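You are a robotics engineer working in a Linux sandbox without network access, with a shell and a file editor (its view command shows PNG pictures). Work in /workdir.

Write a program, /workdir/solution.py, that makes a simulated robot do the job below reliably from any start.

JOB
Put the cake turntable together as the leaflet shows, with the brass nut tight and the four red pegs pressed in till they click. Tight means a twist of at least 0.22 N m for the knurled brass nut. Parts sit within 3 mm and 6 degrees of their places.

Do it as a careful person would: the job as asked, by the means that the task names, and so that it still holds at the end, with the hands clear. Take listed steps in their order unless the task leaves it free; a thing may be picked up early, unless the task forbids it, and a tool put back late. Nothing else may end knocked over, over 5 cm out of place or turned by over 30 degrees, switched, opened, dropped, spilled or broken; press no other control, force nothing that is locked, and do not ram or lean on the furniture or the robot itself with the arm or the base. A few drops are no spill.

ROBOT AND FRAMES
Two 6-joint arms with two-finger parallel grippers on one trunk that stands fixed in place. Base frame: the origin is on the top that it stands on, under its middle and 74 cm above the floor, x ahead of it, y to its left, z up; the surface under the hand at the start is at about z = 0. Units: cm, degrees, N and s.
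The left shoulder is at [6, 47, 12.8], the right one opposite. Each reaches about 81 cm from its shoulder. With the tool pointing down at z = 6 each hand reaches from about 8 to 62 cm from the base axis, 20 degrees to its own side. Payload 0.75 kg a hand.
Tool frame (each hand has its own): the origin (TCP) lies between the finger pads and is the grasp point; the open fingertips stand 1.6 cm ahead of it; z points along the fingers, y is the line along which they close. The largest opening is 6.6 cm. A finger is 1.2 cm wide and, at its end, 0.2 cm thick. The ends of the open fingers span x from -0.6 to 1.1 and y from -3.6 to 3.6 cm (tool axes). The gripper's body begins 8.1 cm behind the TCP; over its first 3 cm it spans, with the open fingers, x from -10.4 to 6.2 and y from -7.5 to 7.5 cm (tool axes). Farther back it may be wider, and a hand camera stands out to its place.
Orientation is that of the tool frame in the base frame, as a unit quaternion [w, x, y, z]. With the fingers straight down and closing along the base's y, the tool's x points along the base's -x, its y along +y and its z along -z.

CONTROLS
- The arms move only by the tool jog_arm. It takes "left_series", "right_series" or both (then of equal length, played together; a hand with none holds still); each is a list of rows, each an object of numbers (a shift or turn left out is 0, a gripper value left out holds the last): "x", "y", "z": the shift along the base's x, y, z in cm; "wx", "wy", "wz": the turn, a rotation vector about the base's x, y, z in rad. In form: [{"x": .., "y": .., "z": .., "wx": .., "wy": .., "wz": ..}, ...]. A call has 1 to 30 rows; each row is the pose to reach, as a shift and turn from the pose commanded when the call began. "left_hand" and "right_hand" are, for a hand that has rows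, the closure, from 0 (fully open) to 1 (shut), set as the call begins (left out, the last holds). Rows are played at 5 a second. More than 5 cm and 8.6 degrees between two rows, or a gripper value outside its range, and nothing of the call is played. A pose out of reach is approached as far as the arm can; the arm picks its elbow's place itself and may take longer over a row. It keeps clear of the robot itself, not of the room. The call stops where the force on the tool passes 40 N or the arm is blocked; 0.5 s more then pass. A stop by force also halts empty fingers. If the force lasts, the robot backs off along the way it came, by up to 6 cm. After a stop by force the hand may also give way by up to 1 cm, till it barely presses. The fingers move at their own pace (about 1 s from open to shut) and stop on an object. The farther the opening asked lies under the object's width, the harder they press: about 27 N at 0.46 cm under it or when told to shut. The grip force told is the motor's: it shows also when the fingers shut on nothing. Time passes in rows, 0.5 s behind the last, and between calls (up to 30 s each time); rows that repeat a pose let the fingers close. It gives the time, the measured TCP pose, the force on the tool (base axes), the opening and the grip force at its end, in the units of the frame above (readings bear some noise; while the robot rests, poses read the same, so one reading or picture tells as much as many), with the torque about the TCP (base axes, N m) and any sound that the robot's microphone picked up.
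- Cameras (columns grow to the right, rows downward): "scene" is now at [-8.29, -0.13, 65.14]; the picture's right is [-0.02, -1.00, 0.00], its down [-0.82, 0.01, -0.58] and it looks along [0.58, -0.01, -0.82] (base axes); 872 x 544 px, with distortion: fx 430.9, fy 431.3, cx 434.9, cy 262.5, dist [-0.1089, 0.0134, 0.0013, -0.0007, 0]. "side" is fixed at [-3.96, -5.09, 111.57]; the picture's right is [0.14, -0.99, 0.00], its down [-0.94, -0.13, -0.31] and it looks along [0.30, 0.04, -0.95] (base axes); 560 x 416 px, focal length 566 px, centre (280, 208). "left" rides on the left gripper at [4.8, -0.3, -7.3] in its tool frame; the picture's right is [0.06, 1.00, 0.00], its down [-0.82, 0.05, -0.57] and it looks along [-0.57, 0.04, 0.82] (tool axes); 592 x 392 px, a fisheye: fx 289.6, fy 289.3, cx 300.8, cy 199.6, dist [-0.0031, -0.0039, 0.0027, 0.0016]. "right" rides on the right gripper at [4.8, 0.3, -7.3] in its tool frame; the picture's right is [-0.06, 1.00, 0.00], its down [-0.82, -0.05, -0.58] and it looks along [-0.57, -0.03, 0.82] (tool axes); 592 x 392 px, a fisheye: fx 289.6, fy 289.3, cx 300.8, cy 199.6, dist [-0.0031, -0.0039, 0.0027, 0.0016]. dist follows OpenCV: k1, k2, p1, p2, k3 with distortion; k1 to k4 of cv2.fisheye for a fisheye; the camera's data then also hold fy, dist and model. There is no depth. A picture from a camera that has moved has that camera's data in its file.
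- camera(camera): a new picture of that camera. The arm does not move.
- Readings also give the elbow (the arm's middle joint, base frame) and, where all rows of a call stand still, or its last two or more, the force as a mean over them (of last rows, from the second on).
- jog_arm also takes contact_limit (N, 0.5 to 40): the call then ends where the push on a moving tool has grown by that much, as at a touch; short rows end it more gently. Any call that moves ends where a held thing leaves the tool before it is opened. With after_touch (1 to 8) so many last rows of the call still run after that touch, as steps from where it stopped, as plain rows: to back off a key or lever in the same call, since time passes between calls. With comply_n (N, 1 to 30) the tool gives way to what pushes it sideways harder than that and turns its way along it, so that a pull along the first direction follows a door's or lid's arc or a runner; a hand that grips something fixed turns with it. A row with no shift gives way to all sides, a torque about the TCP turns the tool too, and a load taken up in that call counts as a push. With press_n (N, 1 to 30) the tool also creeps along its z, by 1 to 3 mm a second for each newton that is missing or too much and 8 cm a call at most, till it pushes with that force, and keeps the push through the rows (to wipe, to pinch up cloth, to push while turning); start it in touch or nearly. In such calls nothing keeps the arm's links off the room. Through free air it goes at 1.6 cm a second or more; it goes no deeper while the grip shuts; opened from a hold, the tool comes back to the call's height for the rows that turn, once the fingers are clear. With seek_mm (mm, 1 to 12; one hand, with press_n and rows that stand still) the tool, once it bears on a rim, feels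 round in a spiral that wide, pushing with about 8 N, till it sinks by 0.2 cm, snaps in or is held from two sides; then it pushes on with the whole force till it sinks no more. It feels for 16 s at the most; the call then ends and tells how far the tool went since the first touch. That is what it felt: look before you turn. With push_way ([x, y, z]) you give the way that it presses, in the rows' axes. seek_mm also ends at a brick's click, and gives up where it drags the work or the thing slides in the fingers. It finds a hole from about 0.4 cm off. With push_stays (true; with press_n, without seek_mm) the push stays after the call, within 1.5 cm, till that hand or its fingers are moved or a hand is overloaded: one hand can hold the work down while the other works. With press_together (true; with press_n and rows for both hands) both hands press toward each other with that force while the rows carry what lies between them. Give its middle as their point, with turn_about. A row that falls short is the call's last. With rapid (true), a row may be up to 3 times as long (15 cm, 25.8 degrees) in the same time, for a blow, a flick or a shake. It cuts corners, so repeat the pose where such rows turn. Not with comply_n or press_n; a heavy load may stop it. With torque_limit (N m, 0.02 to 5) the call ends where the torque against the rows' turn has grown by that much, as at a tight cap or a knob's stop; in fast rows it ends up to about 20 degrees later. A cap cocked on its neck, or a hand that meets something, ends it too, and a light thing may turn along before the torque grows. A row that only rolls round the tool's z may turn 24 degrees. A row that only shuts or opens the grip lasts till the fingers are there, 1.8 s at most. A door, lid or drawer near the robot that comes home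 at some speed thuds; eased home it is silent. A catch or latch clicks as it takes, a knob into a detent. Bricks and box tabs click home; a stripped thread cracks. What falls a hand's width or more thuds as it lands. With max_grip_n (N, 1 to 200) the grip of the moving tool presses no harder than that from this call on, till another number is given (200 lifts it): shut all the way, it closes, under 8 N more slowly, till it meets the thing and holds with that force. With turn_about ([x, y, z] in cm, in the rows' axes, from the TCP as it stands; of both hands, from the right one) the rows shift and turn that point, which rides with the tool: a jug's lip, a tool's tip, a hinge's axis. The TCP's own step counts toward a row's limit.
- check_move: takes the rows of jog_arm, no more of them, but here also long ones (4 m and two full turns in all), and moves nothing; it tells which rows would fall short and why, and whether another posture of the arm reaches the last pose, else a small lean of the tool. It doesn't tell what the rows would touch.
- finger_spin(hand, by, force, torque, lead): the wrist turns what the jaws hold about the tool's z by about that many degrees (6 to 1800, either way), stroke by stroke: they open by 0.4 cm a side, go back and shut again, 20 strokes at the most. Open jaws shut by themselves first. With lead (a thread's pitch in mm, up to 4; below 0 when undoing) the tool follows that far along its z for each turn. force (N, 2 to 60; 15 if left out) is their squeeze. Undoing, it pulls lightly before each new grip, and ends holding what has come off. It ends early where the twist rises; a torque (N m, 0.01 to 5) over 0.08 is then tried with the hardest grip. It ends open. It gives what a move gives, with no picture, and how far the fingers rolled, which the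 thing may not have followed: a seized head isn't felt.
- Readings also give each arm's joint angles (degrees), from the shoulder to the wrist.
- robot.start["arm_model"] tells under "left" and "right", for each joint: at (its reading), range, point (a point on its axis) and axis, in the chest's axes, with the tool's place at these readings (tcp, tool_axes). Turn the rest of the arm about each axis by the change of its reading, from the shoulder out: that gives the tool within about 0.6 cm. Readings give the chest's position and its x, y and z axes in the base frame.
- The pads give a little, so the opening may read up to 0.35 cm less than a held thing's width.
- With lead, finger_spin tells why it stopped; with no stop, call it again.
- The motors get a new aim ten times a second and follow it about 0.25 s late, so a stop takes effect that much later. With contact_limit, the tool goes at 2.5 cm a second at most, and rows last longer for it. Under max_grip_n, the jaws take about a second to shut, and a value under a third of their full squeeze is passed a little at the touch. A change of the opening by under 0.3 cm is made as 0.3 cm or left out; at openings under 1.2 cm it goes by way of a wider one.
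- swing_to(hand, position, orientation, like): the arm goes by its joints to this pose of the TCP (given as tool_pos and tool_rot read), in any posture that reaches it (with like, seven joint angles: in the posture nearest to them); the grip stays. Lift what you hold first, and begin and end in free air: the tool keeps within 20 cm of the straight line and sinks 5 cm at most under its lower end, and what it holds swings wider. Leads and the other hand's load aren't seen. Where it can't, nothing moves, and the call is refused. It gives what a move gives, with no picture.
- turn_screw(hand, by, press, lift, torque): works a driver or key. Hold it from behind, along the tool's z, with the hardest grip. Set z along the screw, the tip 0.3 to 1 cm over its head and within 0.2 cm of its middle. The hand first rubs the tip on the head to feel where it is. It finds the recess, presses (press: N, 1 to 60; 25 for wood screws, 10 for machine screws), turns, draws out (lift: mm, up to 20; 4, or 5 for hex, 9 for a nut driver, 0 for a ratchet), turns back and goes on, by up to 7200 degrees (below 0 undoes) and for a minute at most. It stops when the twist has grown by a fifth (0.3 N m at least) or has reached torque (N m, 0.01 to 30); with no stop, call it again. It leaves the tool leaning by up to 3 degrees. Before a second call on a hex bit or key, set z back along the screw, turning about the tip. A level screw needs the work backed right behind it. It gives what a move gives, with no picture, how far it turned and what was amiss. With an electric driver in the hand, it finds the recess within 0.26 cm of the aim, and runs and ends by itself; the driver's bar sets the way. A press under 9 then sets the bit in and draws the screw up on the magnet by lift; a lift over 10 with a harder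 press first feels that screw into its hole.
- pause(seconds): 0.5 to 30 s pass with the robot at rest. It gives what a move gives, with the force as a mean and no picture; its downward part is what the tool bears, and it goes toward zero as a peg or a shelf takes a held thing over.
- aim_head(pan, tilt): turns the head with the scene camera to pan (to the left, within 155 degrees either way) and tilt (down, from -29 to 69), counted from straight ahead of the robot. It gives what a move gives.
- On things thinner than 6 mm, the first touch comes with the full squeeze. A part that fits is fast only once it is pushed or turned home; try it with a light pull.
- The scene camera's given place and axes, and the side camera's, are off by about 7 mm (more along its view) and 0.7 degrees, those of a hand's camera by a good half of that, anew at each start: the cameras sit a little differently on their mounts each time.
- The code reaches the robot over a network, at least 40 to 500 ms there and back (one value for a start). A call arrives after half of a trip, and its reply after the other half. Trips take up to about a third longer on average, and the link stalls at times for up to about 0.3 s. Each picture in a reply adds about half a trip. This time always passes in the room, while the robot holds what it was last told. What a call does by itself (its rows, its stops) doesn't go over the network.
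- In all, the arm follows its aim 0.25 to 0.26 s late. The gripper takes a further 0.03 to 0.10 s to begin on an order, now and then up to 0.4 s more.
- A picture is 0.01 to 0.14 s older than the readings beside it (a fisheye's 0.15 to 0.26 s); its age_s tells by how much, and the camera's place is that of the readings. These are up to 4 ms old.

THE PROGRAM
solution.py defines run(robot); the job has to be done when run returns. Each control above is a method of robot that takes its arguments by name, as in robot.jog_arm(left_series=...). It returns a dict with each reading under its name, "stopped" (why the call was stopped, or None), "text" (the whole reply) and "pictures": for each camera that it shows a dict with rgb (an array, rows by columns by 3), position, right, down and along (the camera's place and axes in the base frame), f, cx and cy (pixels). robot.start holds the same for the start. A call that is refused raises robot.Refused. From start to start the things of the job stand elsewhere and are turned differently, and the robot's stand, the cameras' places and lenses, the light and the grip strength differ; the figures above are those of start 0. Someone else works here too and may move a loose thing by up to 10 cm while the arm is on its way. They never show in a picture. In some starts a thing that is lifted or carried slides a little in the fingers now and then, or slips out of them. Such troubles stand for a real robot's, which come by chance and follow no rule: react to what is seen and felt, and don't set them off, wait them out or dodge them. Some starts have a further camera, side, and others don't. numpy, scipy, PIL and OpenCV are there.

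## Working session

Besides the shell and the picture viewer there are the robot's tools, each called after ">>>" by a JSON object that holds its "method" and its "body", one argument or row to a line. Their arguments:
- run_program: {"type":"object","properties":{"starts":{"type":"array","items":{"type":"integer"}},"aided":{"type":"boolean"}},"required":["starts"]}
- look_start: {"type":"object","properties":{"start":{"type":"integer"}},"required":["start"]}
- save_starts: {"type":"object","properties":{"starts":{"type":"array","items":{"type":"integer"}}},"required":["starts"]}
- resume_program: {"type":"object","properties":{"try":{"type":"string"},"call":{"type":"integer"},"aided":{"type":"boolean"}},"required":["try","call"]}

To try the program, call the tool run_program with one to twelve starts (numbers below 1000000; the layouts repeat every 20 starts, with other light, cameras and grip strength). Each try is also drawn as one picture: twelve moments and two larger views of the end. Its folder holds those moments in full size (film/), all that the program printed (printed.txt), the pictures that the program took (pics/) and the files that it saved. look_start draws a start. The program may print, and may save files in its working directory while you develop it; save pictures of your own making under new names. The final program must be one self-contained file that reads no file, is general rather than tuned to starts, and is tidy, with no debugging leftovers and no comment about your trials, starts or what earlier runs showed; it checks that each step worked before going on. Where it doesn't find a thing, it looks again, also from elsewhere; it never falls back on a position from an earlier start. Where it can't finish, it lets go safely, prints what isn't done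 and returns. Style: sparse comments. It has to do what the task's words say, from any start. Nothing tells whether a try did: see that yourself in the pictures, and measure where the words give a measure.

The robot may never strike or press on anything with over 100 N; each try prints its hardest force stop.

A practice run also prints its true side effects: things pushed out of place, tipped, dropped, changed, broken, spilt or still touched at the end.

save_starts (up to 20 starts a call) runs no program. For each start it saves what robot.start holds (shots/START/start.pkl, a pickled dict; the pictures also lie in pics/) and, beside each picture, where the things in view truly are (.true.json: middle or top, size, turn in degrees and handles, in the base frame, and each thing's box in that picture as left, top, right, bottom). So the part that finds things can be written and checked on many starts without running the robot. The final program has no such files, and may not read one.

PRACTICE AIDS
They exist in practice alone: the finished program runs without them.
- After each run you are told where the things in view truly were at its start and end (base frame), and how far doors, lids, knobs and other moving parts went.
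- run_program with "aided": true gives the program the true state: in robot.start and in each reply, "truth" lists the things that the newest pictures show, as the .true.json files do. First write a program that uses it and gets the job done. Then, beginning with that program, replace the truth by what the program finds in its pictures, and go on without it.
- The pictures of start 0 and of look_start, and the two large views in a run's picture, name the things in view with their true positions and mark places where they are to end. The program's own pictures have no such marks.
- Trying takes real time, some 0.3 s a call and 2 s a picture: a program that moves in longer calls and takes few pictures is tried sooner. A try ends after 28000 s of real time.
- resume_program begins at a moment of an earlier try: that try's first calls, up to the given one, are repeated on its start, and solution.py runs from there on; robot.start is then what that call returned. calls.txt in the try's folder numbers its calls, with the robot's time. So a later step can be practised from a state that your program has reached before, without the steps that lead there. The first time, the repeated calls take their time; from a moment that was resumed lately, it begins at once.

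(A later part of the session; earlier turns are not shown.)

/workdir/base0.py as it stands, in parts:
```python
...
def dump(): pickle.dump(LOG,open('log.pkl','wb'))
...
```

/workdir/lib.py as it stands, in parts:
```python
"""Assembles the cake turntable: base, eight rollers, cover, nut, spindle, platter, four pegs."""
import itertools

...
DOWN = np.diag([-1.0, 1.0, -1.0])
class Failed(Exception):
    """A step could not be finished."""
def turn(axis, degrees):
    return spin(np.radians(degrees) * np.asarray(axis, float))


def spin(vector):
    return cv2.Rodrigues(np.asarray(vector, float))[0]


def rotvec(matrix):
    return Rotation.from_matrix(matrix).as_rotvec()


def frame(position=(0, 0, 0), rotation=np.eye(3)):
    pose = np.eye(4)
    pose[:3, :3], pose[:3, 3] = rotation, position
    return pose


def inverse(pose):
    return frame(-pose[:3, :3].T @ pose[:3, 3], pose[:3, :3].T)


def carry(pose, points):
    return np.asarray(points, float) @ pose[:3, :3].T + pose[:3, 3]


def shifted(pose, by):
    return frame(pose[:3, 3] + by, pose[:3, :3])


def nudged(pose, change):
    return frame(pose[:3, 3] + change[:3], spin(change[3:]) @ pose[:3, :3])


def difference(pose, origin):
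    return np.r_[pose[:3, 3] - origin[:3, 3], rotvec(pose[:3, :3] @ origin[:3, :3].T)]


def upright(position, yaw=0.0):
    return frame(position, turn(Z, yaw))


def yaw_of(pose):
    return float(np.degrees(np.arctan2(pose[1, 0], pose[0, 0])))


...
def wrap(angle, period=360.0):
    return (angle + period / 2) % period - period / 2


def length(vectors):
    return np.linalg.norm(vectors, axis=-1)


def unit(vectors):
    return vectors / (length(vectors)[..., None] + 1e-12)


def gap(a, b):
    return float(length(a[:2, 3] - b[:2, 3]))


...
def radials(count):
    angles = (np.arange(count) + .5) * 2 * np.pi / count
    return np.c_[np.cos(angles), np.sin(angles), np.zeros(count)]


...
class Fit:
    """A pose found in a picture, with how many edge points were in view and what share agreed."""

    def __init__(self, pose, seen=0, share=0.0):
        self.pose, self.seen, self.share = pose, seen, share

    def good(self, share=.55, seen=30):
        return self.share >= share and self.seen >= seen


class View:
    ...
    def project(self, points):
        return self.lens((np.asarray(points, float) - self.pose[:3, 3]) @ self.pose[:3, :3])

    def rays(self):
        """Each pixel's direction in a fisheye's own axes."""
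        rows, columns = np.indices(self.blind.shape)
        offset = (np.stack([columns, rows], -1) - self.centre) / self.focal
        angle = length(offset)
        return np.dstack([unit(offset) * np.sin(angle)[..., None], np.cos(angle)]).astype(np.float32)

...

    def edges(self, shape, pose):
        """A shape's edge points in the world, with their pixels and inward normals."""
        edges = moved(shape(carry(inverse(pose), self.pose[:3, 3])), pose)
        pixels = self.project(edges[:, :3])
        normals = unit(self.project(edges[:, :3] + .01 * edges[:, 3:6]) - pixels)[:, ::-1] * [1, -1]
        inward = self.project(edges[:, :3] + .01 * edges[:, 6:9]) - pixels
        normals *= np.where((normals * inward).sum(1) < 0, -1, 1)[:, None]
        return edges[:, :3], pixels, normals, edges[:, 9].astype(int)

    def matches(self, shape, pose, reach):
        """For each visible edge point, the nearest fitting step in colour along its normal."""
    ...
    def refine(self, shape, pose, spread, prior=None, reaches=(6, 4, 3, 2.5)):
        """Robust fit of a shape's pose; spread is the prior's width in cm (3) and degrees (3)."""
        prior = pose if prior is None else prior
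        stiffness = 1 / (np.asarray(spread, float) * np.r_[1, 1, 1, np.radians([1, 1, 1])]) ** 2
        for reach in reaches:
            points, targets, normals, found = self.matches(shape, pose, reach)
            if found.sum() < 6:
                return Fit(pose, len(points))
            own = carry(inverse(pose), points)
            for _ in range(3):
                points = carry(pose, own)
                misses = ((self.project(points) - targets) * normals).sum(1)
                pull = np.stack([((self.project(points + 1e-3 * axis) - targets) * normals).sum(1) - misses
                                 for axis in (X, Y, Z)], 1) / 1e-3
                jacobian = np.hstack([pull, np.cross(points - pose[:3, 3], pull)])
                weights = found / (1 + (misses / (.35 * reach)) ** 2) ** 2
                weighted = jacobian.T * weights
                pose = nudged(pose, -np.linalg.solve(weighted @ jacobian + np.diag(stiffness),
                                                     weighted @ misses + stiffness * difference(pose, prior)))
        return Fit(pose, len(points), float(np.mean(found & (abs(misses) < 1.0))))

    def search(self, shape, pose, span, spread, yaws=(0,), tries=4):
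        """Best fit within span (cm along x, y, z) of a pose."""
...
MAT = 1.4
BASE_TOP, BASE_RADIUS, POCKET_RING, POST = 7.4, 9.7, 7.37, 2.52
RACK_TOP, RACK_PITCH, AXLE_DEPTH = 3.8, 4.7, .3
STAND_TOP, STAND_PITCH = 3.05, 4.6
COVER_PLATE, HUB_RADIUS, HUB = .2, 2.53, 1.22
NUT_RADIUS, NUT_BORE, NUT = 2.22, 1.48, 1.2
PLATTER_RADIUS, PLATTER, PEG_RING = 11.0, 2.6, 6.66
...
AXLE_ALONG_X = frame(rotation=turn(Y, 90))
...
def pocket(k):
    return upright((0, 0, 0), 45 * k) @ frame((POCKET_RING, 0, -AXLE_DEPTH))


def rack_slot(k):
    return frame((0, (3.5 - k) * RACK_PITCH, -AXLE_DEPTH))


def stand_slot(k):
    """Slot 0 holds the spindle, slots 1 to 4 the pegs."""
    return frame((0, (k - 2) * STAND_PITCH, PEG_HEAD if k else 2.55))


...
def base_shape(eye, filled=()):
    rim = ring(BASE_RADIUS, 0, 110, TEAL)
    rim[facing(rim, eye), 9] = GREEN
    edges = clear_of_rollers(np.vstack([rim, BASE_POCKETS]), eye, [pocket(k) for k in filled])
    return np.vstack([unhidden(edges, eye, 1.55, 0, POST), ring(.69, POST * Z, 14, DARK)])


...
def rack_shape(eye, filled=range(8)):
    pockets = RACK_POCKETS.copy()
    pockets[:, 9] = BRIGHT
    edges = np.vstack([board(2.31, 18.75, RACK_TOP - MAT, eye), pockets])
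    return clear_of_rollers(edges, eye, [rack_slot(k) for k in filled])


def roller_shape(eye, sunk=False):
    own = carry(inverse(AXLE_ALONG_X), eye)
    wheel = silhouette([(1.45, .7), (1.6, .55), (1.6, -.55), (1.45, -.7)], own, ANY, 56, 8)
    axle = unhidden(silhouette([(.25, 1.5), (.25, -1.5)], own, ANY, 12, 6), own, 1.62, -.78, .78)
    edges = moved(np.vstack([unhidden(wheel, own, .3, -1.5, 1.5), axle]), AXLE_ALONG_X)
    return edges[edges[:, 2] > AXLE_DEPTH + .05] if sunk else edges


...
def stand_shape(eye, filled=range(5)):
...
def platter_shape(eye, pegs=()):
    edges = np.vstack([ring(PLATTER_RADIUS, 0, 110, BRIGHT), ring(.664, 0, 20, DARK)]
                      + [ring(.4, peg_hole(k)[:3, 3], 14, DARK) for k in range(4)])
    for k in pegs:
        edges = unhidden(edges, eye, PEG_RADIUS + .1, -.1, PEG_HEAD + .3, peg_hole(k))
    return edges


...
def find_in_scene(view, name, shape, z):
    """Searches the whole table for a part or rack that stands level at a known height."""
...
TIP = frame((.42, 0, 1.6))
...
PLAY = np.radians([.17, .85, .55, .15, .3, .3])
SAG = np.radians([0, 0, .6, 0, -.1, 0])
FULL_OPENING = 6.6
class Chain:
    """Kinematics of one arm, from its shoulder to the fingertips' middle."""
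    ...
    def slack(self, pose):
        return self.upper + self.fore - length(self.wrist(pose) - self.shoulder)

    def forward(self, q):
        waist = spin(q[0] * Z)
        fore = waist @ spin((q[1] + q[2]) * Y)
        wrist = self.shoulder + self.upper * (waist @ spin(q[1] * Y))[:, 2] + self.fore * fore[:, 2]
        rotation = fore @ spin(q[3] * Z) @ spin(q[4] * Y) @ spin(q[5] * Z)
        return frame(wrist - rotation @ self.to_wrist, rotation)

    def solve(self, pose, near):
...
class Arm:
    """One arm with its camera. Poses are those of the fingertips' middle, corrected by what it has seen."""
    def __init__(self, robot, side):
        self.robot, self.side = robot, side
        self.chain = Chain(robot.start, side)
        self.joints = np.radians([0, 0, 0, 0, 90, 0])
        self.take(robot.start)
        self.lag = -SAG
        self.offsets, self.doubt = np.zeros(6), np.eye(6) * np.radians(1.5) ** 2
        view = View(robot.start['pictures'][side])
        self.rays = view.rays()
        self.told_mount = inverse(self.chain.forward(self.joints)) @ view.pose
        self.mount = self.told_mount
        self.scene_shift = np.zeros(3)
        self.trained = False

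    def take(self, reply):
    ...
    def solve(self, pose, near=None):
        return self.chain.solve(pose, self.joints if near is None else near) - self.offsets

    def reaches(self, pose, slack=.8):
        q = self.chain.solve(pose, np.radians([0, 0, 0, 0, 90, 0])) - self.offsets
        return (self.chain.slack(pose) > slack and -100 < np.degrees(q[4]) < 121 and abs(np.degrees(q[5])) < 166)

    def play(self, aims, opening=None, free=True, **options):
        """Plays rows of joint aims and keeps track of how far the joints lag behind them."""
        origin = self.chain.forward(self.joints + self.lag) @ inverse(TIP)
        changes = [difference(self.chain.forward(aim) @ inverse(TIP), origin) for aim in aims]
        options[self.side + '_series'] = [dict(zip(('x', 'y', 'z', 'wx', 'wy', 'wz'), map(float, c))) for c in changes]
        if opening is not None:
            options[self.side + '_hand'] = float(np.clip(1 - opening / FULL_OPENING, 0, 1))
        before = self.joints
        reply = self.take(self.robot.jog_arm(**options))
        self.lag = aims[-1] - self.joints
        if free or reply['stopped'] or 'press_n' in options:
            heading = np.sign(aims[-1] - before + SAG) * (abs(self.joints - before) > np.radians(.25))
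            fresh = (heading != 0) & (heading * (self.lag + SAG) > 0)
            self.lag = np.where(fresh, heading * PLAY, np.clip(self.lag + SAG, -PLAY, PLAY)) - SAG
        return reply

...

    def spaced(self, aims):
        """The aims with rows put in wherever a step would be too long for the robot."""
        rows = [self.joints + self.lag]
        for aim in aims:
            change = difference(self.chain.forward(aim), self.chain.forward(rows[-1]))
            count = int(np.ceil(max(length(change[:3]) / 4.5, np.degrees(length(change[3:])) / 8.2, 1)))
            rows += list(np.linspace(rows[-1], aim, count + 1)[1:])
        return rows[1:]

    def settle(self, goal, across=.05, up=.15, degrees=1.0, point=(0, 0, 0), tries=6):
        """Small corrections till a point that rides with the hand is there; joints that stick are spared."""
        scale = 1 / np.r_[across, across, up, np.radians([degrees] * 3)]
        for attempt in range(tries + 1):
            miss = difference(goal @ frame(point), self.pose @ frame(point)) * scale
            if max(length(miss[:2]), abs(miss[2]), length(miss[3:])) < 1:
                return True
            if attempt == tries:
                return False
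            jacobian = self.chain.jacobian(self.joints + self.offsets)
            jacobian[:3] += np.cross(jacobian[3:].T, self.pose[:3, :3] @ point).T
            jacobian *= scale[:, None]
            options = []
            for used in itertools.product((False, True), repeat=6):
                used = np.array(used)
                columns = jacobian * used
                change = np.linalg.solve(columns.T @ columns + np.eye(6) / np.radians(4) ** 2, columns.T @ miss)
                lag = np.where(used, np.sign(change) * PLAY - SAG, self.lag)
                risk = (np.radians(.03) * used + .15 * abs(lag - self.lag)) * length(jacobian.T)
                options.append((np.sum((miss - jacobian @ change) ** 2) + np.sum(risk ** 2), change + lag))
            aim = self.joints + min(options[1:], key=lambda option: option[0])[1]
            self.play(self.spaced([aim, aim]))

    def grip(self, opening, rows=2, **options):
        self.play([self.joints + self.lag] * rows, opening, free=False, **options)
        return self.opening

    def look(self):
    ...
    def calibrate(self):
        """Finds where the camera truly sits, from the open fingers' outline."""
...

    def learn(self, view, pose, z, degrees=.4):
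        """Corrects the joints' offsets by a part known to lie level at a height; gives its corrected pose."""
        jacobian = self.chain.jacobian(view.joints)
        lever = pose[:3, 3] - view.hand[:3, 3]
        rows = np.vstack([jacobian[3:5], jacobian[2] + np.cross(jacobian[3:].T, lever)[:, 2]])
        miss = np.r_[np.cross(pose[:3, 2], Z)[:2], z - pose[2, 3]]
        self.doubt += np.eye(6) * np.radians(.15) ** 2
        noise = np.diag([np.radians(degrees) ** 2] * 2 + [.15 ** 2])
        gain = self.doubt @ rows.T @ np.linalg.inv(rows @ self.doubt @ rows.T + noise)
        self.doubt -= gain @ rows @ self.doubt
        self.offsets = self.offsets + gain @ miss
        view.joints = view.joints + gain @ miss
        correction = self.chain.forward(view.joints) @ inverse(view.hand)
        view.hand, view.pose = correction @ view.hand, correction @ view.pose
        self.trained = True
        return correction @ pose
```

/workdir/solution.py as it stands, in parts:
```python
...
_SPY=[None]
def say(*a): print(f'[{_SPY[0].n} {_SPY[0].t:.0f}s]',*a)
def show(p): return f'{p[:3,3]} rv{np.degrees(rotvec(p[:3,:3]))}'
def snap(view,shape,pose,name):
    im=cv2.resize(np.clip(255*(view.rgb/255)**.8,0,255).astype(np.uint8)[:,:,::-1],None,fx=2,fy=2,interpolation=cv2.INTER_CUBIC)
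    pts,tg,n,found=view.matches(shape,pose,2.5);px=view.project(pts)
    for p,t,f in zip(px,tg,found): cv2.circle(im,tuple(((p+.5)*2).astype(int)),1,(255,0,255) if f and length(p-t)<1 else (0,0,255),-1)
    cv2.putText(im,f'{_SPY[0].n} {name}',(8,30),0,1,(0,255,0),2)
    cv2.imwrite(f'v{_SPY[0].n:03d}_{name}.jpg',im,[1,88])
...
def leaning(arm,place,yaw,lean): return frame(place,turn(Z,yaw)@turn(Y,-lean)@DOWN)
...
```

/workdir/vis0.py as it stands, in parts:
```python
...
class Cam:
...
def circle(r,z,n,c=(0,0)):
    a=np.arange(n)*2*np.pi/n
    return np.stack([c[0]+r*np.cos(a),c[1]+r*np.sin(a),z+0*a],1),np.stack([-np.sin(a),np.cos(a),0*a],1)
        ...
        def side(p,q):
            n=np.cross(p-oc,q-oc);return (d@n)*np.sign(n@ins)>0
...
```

View /workdir/m1.png

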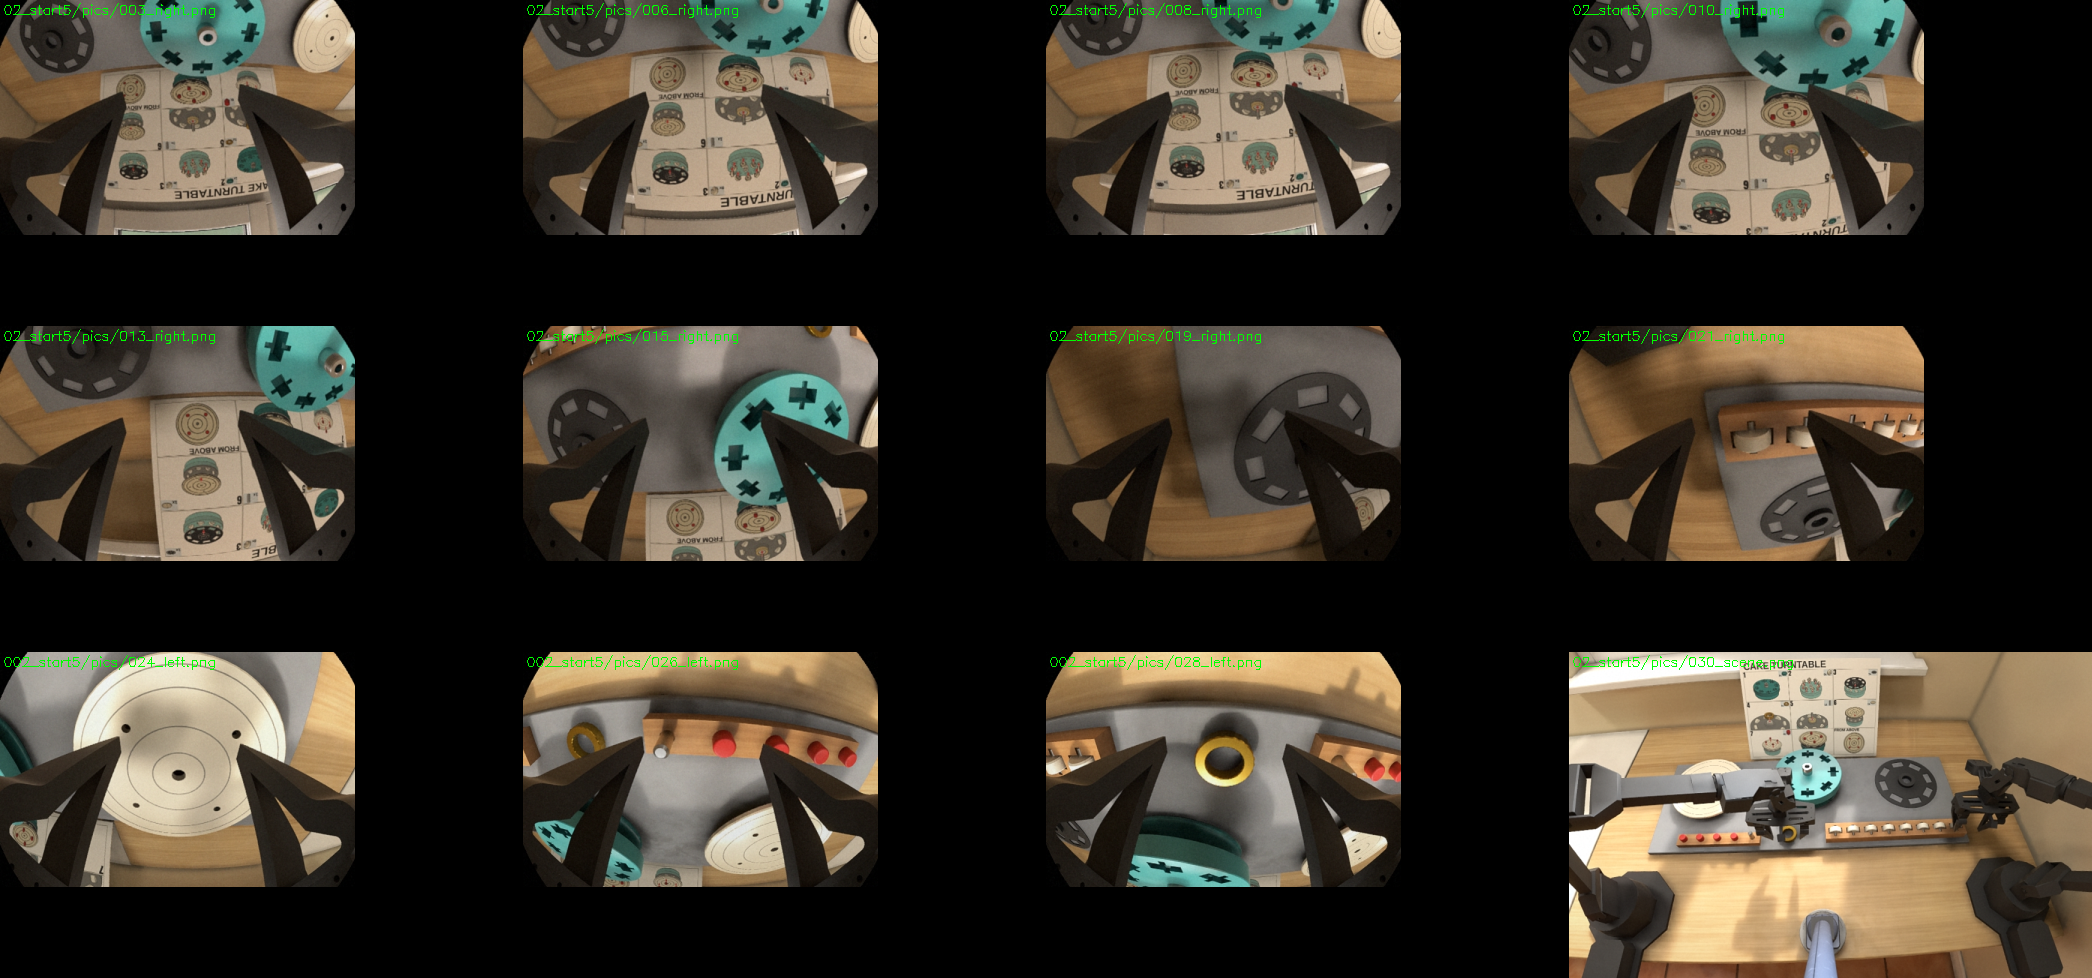

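```bash
cd /workdir && python3 -c "
import cv2,numpy as np
a=cv2.imread('runs/002_start5/pics/010_right.png')[110:392,190:520][::-1,::-1]
b=cv2.imread('runs/002_start5/pics/006_right.png')[70:352,160:490][::-1,::-1]
im=np.hstack([a,b]);im=cv2.resize(im,None,fx=2.8,fy=2.8,interpolation=cv2.INTER_CUBIC)
cv2.imwrite('m1.png',np.clip(255*(im/255)**.7,0,255).astype(np.uint8))"
```

```text
(no output)
```

View /workdir/m1.png

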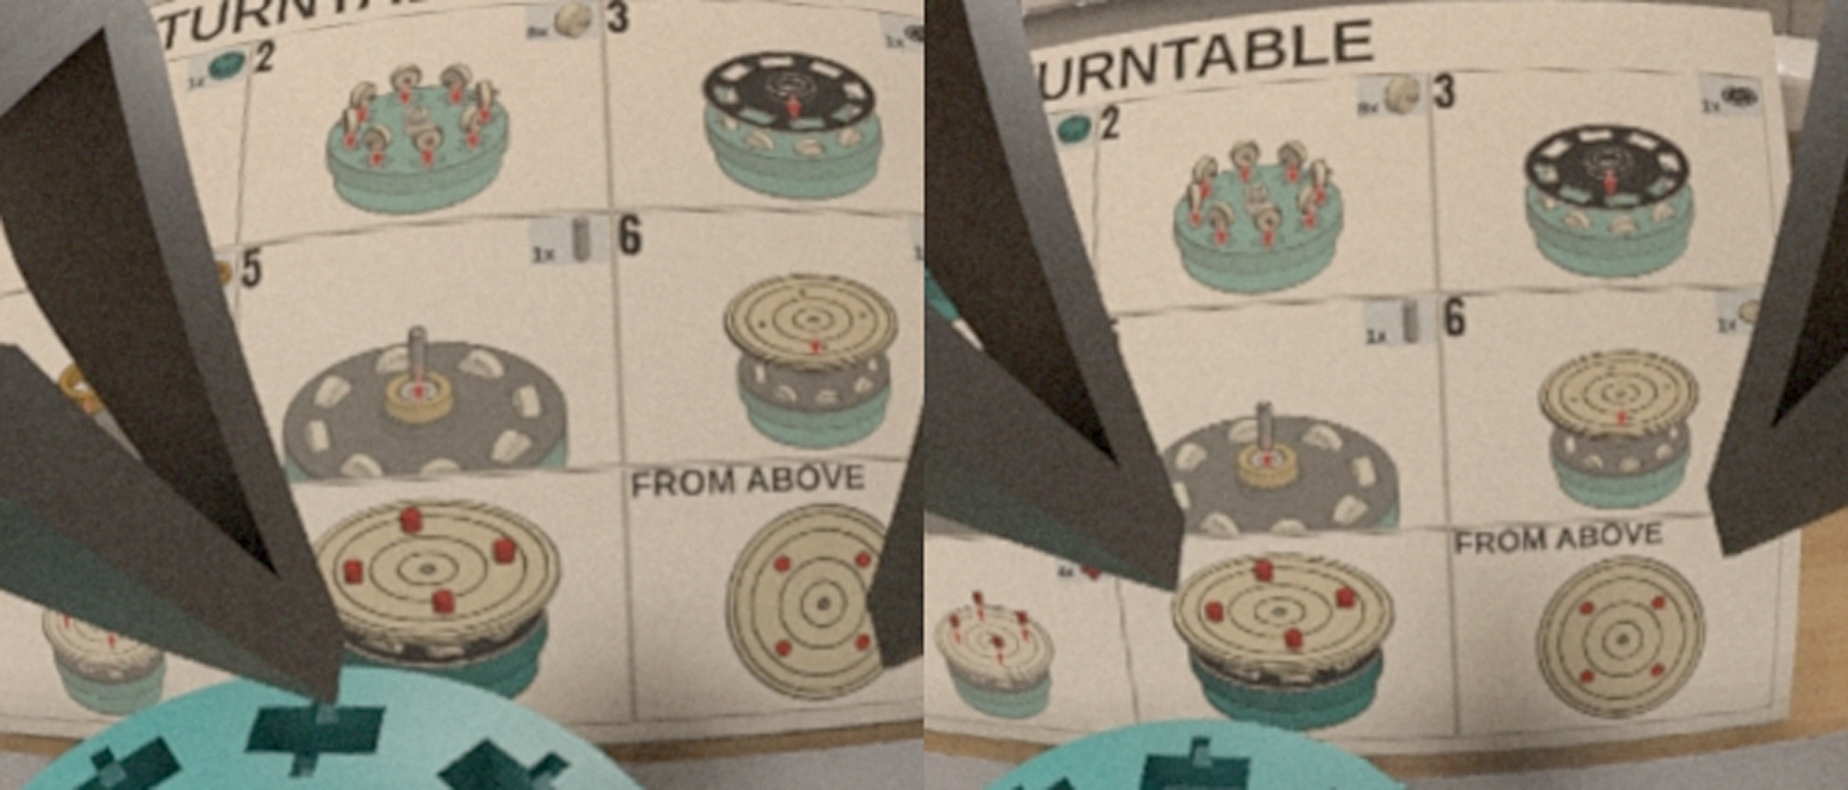

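```bash
cd /workdir && python3 - <<'E'
import re
p='src/e_arm.py';s=open(p).read()
a=s.index('    def play(self');b=s.index('    def spaced(self')
s=s[:a]+'''    def within_reach(self, pose, slack=.6):
        """The pose, leant about the fingertips as far as it takes to reach it."""
        axis = unit(np.cross(pose[:3, 3] - self.chain.shoulder, Z))
        for _ in range(90):
            if self.chain.slack(pose) > slack:
                break
            pose = frame(pose[:3, 3], turn(axis, .5) @ pose[:3, :3])
        return pose

    def heading(self, place):
        way = place[:2] - self.chain.shoulder[:2]
        return float(np.degrees(np.arctan2(way[1], way[0])))

    def play(self, aims, opening=None, free=True, **options):
        """Plays rows of joint aims and keeps track of how far the joints lag behind them."""
        origin = self.chain.forward(self.joints + self.lag) @ inverse(TIP)
        changes = [difference(self.chain.forward(aim) @ inverse(TIP), origin) for aim in aims]
        options[self.side + '_series'] = [dict(zip(('x', 'y', 'z', 'wx', 'wy', 'wz'), map(float, c))) for c in changes]
        if opening is not None:
            options[self.side + '_hand'] = float(np.clip(1 - opening / FULL_OPENING, 0, 1))
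        before = expected = self.joints
        for aim in aims:
            expected = np.clip(expected, aim + SAG - PLAY, aim + SAG + PLAY)
        reply = self.take(self.robot.jog_arm(**options))
        went = self.joints - before
        if reply['stopped'] or 'press_n' in options:
            self.lag = np.sign(went) * PLAY - SAG
        elif free:
            slipped = (abs(expected - before) < 1e-6) & (abs(went) > np.radians(.25))
            self.lag = np.where(slipped, np.sign(went) * PLAY - SAG, aims[-1] - expected)
        else:
            self.lag = aims[-1] - self.joints
        return reply

    def route(self, start, goal, near, step):
        """Joint rows along which the fingertips run straight and the hand rolls the way its joint allows."""
        roll = self.solve(goal, near)[5] - near[5]
        swing = rotvec(goal[:3, :3] @ spin(-roll * Z) @ start[:3, :3].T)
        way, angle = goal[:3, 3] - start[:3, 3], length(swing + roll * start[:3, 2])
        count = int(np.ceil(max(length(way) / step, np.degrees(angle) / min(6.5, 3 * step), 1)))
        shares = np.arange(1, count + 1) / count
        if count > 2:
            shares = np.r_[.35 / count, shares[:-1], 1 - .3 / count, 1]
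        rows = []
        for share in shares:
            pose = frame(start[:3, 3] + share * way, spin(share * swing) @ start[:3, :3] @ spin(share * roll * Z))
            near = self.solve(self.within_reach(pose, .4), near)
            rows.append(near)
        return rows

    def move(self, *goals, step=3.2, opening=None, free=True, **options):
        rows, start = [self.joints], self.pose
        for goal in goals:
            rows += self.route(start, goal, rows[-1], step)
            start = goal
        while len(rows) > 1:
            batch, rows = rows[:25], rows[24:]
            aims, lag, anchor = [], self.lag, batch[0]
            for row in batch[1:]:
                going = abs(row - anchor) > np.radians(.08)
                lag = np.where(going, np.sign(row - anchor) * PLAY - SAG, lag)
                anchor = np.where(going, row, anchor)
                aims.append(anchor + lag)
            aims = self.spaced(aims)
            for first in range(0, len(aims), 30):
                if self.play(aims[first:first + 30], opening, free, **options)['stopped']:
                    return False
        return True

    def travel(self, goal, clear, **options):
        """Goes to a pose by way of a height that is clear of everything."""
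        ends = (self.pose, goal) if gap(self.pose, goal) > 2.5 else ()
        above = [self.within_reach(shifted(end, (clear - end[2, 3]) * Z)) for end in ends if end[2, 3] < clear - .3]
        if not self.move(*above, goal, **options):
            raise Failed(f'the {self.side} arm was stopped on its way')

'''+s[b:]
a=s.index('    def settle(self');b=s.index('    def grip(self')
s=s[:a]+'''    def correct(self, goal, tolerance, point=(0, 0, 0), pace=1.0, **options):
        """One short move of a point that rides with the hand; joints that would have to unstick are spared."""
        across, up, degrees = tolerance
        scale = 1 / np.r_[across, across, up, np.radians([degrees] * 3)]
        miss = difference(goal @ frame(point), self.pose @ frame(point))
        jacobian = self.chain.jacobian(self.joints + self.offsets)
        jacobian[:3] += np.cross(jacobian[3:].T, self.pose[:3, :3] @ point).T
        jacobian *= scale[:, None]
        choices = []
        for used in itertools.product((False, True), repeat=6):
            used = np.array(used)
            columns = jacobian * used
            change = np.linalg.solve(columns.T @ columns + np.eye(6) / np.radians(4) ** 2, columns.T @ (miss * scale))
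            lag = np.where(used, np.sign(change) * PLAY - SAG, self.lag)
            risk = (np.radians(.03) * used + .15 * abs(lag - self.lag)) * length(jacobian.T)
            choices.append((np.sum((miss * scale - jacobian @ change) ** 2) + np.sum(risk ** 2), change, lag))
        _, change, lag = min(choices[1:], key=lambda choice: choice[0])
        count = min(int(length(miss[:3]) / pace) + 1, 20)
        shares = np.r_[np.arange(1, count + 1) / count, 1]
        return self.play(self.spaced([self.joints + lag + share * change for share in shares]), **options)

    def settle(self, goal, tolerance=(.06, .2, 1.5), point=(0, 0, 0), tries=6):
        """Corrects till the point is within tolerance: cm across, cm in height, degrees."""
        for attempt in range(tries + 1):
            miss = difference(goal @ frame(point), self.pose @ frame(point))
            if np.all(np.array([length(miss[:2]), abs(miss[2]), np.degrees(length(miss[3:]))]) < tolerance):
                return True
            if attempt == tries or self.correct(goal, tolerance, point)['stopped']:
                return False

'''+s[b:]
a=s.index('    def learn(self')
s=s[:a]+'''    def measure(self, view, shape, guess, span=0.0, yaws=(0,)):
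        """Fits a thing that lies level at the guess's height, and corrects the joints' offsets by it."""
        guess = upright(guess[:3, 3], yaw_of(guess))
        jacobian = self.chain.jacobian(view.joints)
        lever = guess[:3, 3] - view.hand[:3, 3]
        rows = np.vstack([jacobian[2] + np.cross(jacobian[3:].T, lever)[:, 2], jacobian[3:5]])
        drift = np.radians(.05) + .008 * length((view.joints - self.last_measured)[:5])
        doubt = self.doubt + np.eye(6) * drift ** 2
        before = rows @ doubt @ rows.T + np.diag([.15, np.radians(.4), np.radians(.4)]) ** 2
        up, roll, pitch = np.sqrt(np.diag(before))
        spread = (span + .5, span + .5, up, np.degrees(roll), np.degrees(pitch), 3 + span + np.ptp(yaws))
        fit = view.search(shape, guess, (span, span, min(1.5 * up, 2)), spread, yaws) if span else view.refine(shape, guess, spread)
        if fit.good():
            gain = doubt @ rows.T @ np.linalg.inv(before)
            change = -gain @ difference(fit.pose, guess)[2:5]
            known = np.linalg.inv(np.linalg.inv(before) + np.linalg.inv(fit.doubt[2:5, 2:5]) - np.diag(1 / np.diag(before)))
            self.doubt = doubt - gain @ (before - known) @ gain.T
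            self.offsets, view.joints = self.offsets + change, view.joints + change
            self.last_measured = view.joints
            correction = self.chain.forward(view.joints) @ inverse(view.hand)
            view.hand, view.pose, fit.pose = correction @ view.hand, correction @ view.pose, correction @ fit.pose
        return fit

    def inspect(self, view, shape, held, spread, span=None):
        """Fits a thing between the fingers, in the hand's frame."""
        close = copy.copy(view)
        close.pose = self.mount
        return close.search(shape, held, span, spread) if span else close.refine(shape, held, spread)
'''
s=s.replace('''        self.scene_shift = np.zeros(3)
        self.trained = False
''','''        self.last_measured = self.joints
        self.seen, self.scene_shift = {}, None
''')
open(p,'w').write(s)
p='src/b_vision.py';s=open(p).read()
s=s.replace('''    def __init__(self, pose, seen=0, share=0.0):
        self.pose, self.seen, self.share = pose, seen, share
''','''    def __init__(self, pose, seen=0, share=0.0, doubt=None):
        self.pose, self.seen, self.share, self.doubt = pose, seen, share, doubt
''')
s=s.replace('''                pose = nudged(pose, -np.linalg.solve(weighted @ jacobian + np.diag(stiffness),
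                                                     weighted @ misses + stiffness * difference(pose, prior)))
        return Fit(pose, len(points), float(np.mean(found & (abs(misses) < 1.0))))
''','''                doubt = np.linalg.inv(weighted @ jacobian + np.diag(stiffness))
                pose = nudged(pose, -doubt @ (weighted @ misses + stiffness * difference(pose, prior)))
        return Fit(pose, len(points), float(np.mean(found & (abs(misses) < 1.0))), doubt)
''')
s=s.replace('''    def edges(self, shape, pose):''','''    def hide(self, pose, radius, low, high):
        """Leaves out the part of the picture that a cylinder covers."""
        points = np.vstack([radius * radials(32) + z * Z for z in (low, high)])
        self.blind = self.blind.copy()
        cv2.fillConvexPoly(self.blind, cv2.convexHull(self.project(carry(pose, points)).round().astype(np.int32)), 1)

    def edges(self, shape, pose):''')
open(p,'w').write(s)
p='src/a_geometry.py';s=open(p).read()
s=s.replace('import itertools','import copy\nimport itertools')
s=s.replace('''def yaw_of(pose):''','''def leaning(position, heading, lean):
    """A hand that points down and, by lean, along heading; its camera is on the low side."""
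    return frame(position, turn(Z, heading) @ turn(Y, -lean) @ DOWN)


def yaw_of(pose):''')
open(p,'w').write(s)
E
cat > build.py <<'E'
"""build.py final            -> tidy solution.py
   build.py dev [x.py] [try_dir state_name]  -> practice solution.py (x.py may override STEPS/experiment)"""
import sys,glob,re,base64,zlib
src=''.join(open(f).read() for f in sorted(glob.glob('src/*.py')))
clean=''.join(l for l in src.splitlines(True) if not l.rstrip().endswith('#dev'))
open('lib.py','w').write(clean)
if sys.argv[1]=='final': open('solution.py','w').write(clean)
else:
    out=src+'\n\n'+open('dev.py').read()
    for a in sys.argv[2:]:
        if a.endswith('.py'): out+='\n\n'+open(a).read()
        elif a.endswith('.pkl'): out+='\n_STATE='+repr(base64.b64encode(zlib.compress(open(a,'rb').read())))+'\n'
    open('solution.py','w').write(out)
E
cat > dev.py <<'E'
import pickle as _pk,base64 as _b64,zlib as _zl,traceback as _tb,re as _re
np.set_printoptions(precision=2,suppress=True,linewidth=200)
_LOG=[];_STATE=None
class _Spy:
    def __init__(s,robot): s._r=robot; s.start=robot.start; s.Refused=robot.Refused; s.n=0; s.truth=robot.start.get('truth'); s.t=0
    def __getattr__(s,name):
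        f=getattr(s._r,name)
        def call(**kw):
            r=f(**kw); s.n+=1
            if r.get('truth') is not None: s.truth=r['truth']
            s.t=r.get('time',s.t)
            _LOG.append(dict(n=s.n,name=name,kw=kw,r={k:v for k,v in r.items() if k not in('pictures',)}))
            extra=[l for l in r['text'].split('\n') if l and not l.startswith(('left','right','chest','head','time','taken'))]
            if extra or r['stopped']: print('   #',s.n,name,r['stopped'],extra)
            return r
        return call
_SPY=[None]
def say(*a): print(f'[{_SPY[0].n} {_SPY[0].t:.0f}s]',*[round(float(x),2) if isinstance(x,(float,np.floating)) else x for x in a])
def show(p): return f'{p[:3,3]} rv{np.degrees(rotvec(p[:3,:3])).round(1)}'
def off(a,b): return difference(a,b)*[1,1,1,57.3,57.3,57.3]
def truth(word,near=None,within=3):
    t=[(x['centre'],x['yaw'],x['tilt']) for x in (_SPY[0].truth or []) if word in x['name']]
    return [x for x in t if near is None or length(np.array(x[0][:2])-near[:2])<within]
def snap(view,name,*pairs):
    im=cv2.resize(np.clip(255*(view.rgb/255)**.8,0,255).astype(np.uint8)[:,:,::-1],None,fx=2,fy=2,interpolation=cv2.INTER_CUBIC)
    for shape,pose in pairs:
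        pts,tg,n,found=view.matches(shape,pose,2.5);px=view.project(pts)
        for p,t,f in zip(px,tg,found): cv2.circle(im,tuple(((p+.5)*2).astype(int)),2,(255,0,255) if f and length(p-t)<1 else (0,0,255),-1)
    cv2.putText(im,f'{_SPY[0].n} {name}',(8,30),0,1,(0,255,0),2)
    cv2.imwrite(f'v{_SPY[0].n:04d}_{name}.jpg',im,[1,85])
def _plain(o,skip): return {k:v for k,v in vars(o).items() if k not in skip}
def checkpoint(job,name):
    st=dict(n=_SPY[0].n,job=_plain(job,('robot','left','right','arms')),
            arms=[dict(_plain(a,('robot','rays','reply','chain')),chain=vars(a.chain)) for a in job.arms],lens=job.lens_for_dev)
    _pk.dump(st,open(f's{_SPY[0].n:04d}_{name}.pkl','wb'));say('=====',name)
def _restore(spy):
    st=_pk.loads(_zl.decompress(_b64.b64decode(_STATE)));spy.n=st['n']
    job=Job.__new__(Job);vars(job).update(st['job']);job.robot=spy;arms=[]
    for d,lens in zip(st['arms'],st['lens']):
        a=Arm.__new__(Arm);c=Chain.__new__(Chain);vars(c).update(d['chain']);vars(a).update(d);a.chain=c;a.robot=spy;a.reply=spy.start
        v=View.__new__(View);v.centre,v.focal,shape=lens;v.blind=np.zeros(shape);a.rays=v.rays();arms.append(a)
    job.left,job.right=job.arms=tuple(arms)
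    return job
def experiment(job): job.assemble()
def run(robot):
    spy=_Spy(robot);_SPY[0]=spy
    try:
        if _STATE: job=_restore(spy)
        else:
            job=Job(spy);job.lens_for_dev=[(v.centre,v.focal,v.blind.shape) for v in (View(robot.start['pictures'][s]) for s in('left','right'))]
        experiment(job)
    except Exception: print(_tb.format_exc()[-1200:])
    finally: _pk.dump(_LOG,open('log.pkl','wb'))
E
cat > src/f_job.py <<'E'


# Height of the fingertips at which a hand passes over everything.
CLEAR = 13.5


class Job:
    def __init__(self, robot):
        self.robot = robot
        self.left, self.right = self.arms = Arm(robot, 'left'), Arm(robot, 'right')
        self.scene = {}
        self.in_rack, self.in_base = set(range(8)), set()
        self.in_stand, self.in_platter = set(range(5)), set()
        self.heights = {'base': BASE_TOP, 'rack': RACK_TOP, 'stand': STAND_TOP, 'cover': MAT + COVER_PLATE,
                        'nut': MAT + NUT, 'platter': MAT + PLATTER}

    def shape(self, name):
        return {'base': lambda eye: base_shape(eye, self.in_base), 'rack': lambda eye: rack_shape(eye, self.in_rack),
                'stand': lambda eye: stand_shape(eye, self.in_stand), 'cover': cover_shape, 'nut': nut_shape,
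                'platter': lambda eye: platter_shape(eye, self.in_platter)}[name]

    def park(self, *arms):
        for arm in arms or self.arms:
            home = frame((24, .96 * arm.chain.shoulder[1], 22), DOWN)
            if gap(arm.pose, home) > 4:
                arm.travel(home, CLEAR + 3)

    def survey(self, *names):
        self.park()
        view = View(self.robot.camera(camera='scene')['pictures']['scene'])
        for name in names:
            fit = find_in_scene(view, name, self.shape(name), self.heights[name])
            say('scene', name, show(fit.pose), fit.seen, fit.share)  #dev
            if not fit.good(.6):
                raise Failed(f'the {name} is not to be seen')
            self.scene[name] = fit.pose
            for arm in self.arms:
                arm.seen.pop(name, None)

    def where(self, arm, name):
        """A thing's pose as this arm knows it."""
        pose = arm.seen.get(name)
        if pose is None:
            pose = shifted(self.scene[name], 0 if arm.scene_shift is None else arm.scene_shift)
        return upright((*pose[:2, 3], self.heights[name]), yaw_of(pose))

    def spot(self, arm, name, view=None):
        """Measures a thing with a hand's camera; None if it is not where it should be."""
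        view = view or arm.look()
        guess, fresh = self.where(arm, name), name not in arm.seen
        fit = arm.measure(view, self.shape(name), guess, 2.2 if fresh else .8)
        if not fit.good():
            fit = arm.measure(view, self.shape(name), guess, 4, (-8, 0, 8))
        say(arm.side, name, show(fit.pose), fit.seen, fit.share, np.degrees(arm.offsets).round(1))  #dev
        snap(view, name, (self.shape(name), fit.pose))  #dev
        if not fit.good():
            return None
        if fresh and gap(fit.pose, guess) < 3:
            arm.scene_shift = (fit.pose - self.scene[name])[:3, 3] * [1, 1, 0]
        arm.seen[name] = fit.pose
        return fit.pose

    def approach(self, arm, name, grasp, heights, opening, tolerance=(.12, .15, 2)):
        """Comes down to a grasp on a thing in steps, looking at each; gives the last view."""
        level = 0
        for _ in range(len(heights) + 8):
            pose = arm.seen[name] if level else self.where(arm, name)
            goal = arm.within_reach(shifted(grasp(pose), heights[level] * Z))
            if level:
                arm.move(goal, step=1.2, opening=opening)
                say('miss', off(goal, arm.pose))  #dev
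            else:
                arm.travel(goal, CLEAR, opening=FULL_OPENING)
            if not heights[level]:
                arm.settle(goal, tolerance)
            view = arm.look()
            found = self.spot(arm, name, view)
            if found is None:
                self.survey(name)
                level = 0
            elif gap(found, pose) > (.3 if not heights[level] else 2.5):
                level = max(level - 1, 0)
            elif level == len(heights) - 1:
                return view
            else:
                level += 1
        raise Failed(f'the hand could not be brought to the {name}')

    def prepare(self):
        self.robot.aim_head(pan=0, tilt=55)
        self.park()
        for arm in self.arms:
            say(arm.calibrate(), show(inverse(arm.told_mount) @ arm.mount))  #dev
        self.survey(*self.heights)

    def work_place(self):
        """The nearest free spot at which both arms reach all of the base."""
        arm = self.left
        now = self.where(arm, 'base')[:2, 3]
        spots = now + np.stack(np.meshgrid(*[np.arange(-14, 14, .25)] * 2), -1).reshape(-1, 2)
        things = [(self.where(arm, 'rack') @ rack_slot(k), 4) for k in range(8)]
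        things += [(self.where(arm, 'stand') @ stand_slot(k), 4) for k in range(5)]
        things += [(self.where(arm, name), room) for name, room in (('nut', 3.8), ('cover', 11.5), ('platter', 13))]
        excess = [length(spots - self.left.chain.shoulder[:2]) - 53.5, length(spots - self.right.chain.shoulder[:2]) - 60.5]
        excess += [2 * (BASE_RADIUS + room - length(spots - pose[:2, 3])) for pose, room in things]
        return spots[np.argmin(np.sum(np.maximum(excess, 0) ** 2, 0) + .05 * length(spots - now))]

    def place_base(self):
        arm = self.left
        for _ in range(3):
            if length(self.work_place() - self.where(arm, 'base')[:2, 3]) < .9:
                return
            heading = arm.heading(self.where(arm, 'base')[:3, 3])
            self.approach(arm, 'base', lambda base: leaning(carry(base, 1.1 * Z), heading, 25), (6, 3, 0), 5.5, (.25, .3, 3))
            start, shift = arm.pose, np.r_[self.work_place() - self.where(arm, 'base')[:2, 3], 0]
            say('drag', shift, arm.grip(0))  #dev
            arm.move(shifted(start, shift + 1.0 * unit(shift)), step=.8, free=False)
            say(arm.force, off(shifted(start, shift), arm.pose))  #dev
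            arm.move(arm.pose, free=False)
            arm.seen['base'] = shifted(arm.seen['base'], (arm.pose - start)[:3, 3] * [1, 1, 0])
            arm.grip(FULL_OPENING)
            arm.move(shifted(arm.pose, 5 * Z))
            if self.spot(arm, 'base') is None:
                self.survey('base')
            else:
                self.scene['base'] = shifted(arm.seen['base'], -arm.scene_shift)

    def roller_grasp(self, arm, seat):
        """Heading and lean with which an arm reaches a roller's seat, or None."""
        natural = arm.heading(seat[:3, 3])
        heading = natural + wrap(yaw_of(seat) + 90 - natural, 180)
        for lean in range(10, 36, 5):
            if arm.reaches(leaning(seat[:3, 3] + 3.6 * Z, heading, lean), 1.0):
                return heading, lean
        return None

    def pick_roller(self, arm, slot):
        heading, lean = self.roller_grasp(arm, self.where(arm, 'rack') @ rack_slot(slot))

        def grasp(rack):
            square = heading + wrap(yaw_of(rack) + 90 - heading, 180)
            return leaning((rack @ rack_slot(slot))[:3, 3], square, lean) @ frame((0, 0, -.6 - lean / 130))

        view = self.approach(arm, 'rack', grasp, (7, 2.5, 0), 3.0)
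        seat = arm.seen['rack'] @ rack_slot(slot)
        fit = view.refine(lambda eye: roller_shape(eye, True), seat, (.15, .15, .1, .5, .5, 3))
        say('roller', off(fit.pose, seat), fit.seen, fit.share)  #dev
        snap(view, 'inrack', (lambda eye: roller_shape(eye, True), fit.pose))  #dev
        held = frame(carry(inverse(view.hand), fit.pose[:3, 3]) * [1, 0, 1], turn(Z, 90))
        width = arm.grip(0)
        arm.move(shifted(arm.pose, 3 * Z), step=1)
        say('width', width, arm.opening, held[:3, 3])  #dev
        self.in_rack.discard(slot)
        return held

    def seat_roller(self, arm, k, held):
        heading, lean = self.roller_grasp(arm, self.where(arm, 'base') @ pocket(k))

        def over(base, height):
            square = heading + wrap(yaw_of(base @ pocket(k)) + 90 - heading, 180)
            return leaning((base @ pocket(k))[:3, 3] + height * Z, square, lean) @ frame(-held[:3, 3])

        arm.travel(arm.within_reach(over(self.where(arm, 'base'), 4.5)), CLEAR)
        for step in range(3):
            view = arm.look()
            fit = arm.inspect(view, roller_shape, held, (.4, .15, .3, 2, .1, 2), (.6, .2, .6))
            say('held', show(fit.pose), fit.seen, fit.share)  #dev
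            snap(view, 'held', (roller_shape, view.hand @ fit.pose))  #dev
            held = fit.pose
            view.hide(view.hand @ held @ AXLE_ALONG_X, 1.75, -.85, .85)
            view.hide(view.hand @ held @ AXLE_ALONG_X, .35, -1.6, 1.6)
            base = self.spot(arm, 'base', view)
            goal = over(base, 2.5)
            miss = carry(goal, held[:3, 3]) - carry(view.hand, held[:3, 3])
            say('to go', miss)  #dev
            if not step:
                arm.move(goal, step=1)
            say(arm.settle(goal, (.06, .3, 1.5), held[:3, 3]), carry(goal, held[:3, 3]) - carry(arm.pose, held[:3, 3]))  #dev
            if step and length(miss[:2]) < .2:
                break
        goal = over(base, 0)
        arm.correct(goal, (.05, .15, 2.5), held[:3, 3], pace=.4, free=False)
        say('down', carry(goal, held[:3, 3]) - carry(arm.pose, held[:3, 3]), arm.force)  #dev
        arm.grip(3)
        arm.move(arm.within_reach(shifted(arm.pose, 3.5 * Z)), step=1.5)
        self.in_base.add(k)
        view = arm.look()
        seat = self.spot(arm, 'base', view) @ pocket(k)
        fit = view.search(lambda eye: roller_shape(eye, True), seat, (.3, .3, .6), (.2, .2, .5, 3, 3, 4))
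        say('seated', off(fit.pose, seat), fit.seen, fit.share, truth('roller', seat[:3, 3]))  #dev
        snap(view, 'seated', (lambda eye: roller_shape(eye, True), fit.pose))  #dev

    def fit_rollers(self):
        while len(self.in_base) < 8:
            empty = [k for k in range(8) if k not in self.in_base]
            seats = {k: self.where(self.right, 'base') @ pocket(k) for k in empty}
            far = [k for k in empty if (self.roller_grasp(self.right, seats[k]) or (0, 90))[1] > 30]
            arm, other = self.arms if far else self.arms[::-1]
            k = max(far or empty, key=lambda k: length(seats[k][:3, 3] - arm.chain.shoulder))
            checkpoint(self, f'roller{k}'); say(arm.side, far)  #dev
            self.park(other)
            self.seat_roller(arm, k, self.pick_roller(arm, min(self.in_rack)))

    def assemble(self):
        self.prepare()
        self.place_base()
        self.fit_rollers()
        self.park()
        checkpoint(self, 'cover')  #dev
E
python3 build.py dev && python3 -c "import lib"
```

```text
Traceback (most recent call last):
  File "<string>", line 1, in <module>
    import lib
  File "/workdir/lib.py", line 874
    self.survey(*self.heights)
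    ^^^^
IndentationError: expected an indented block after 'for' statement on line 873
```

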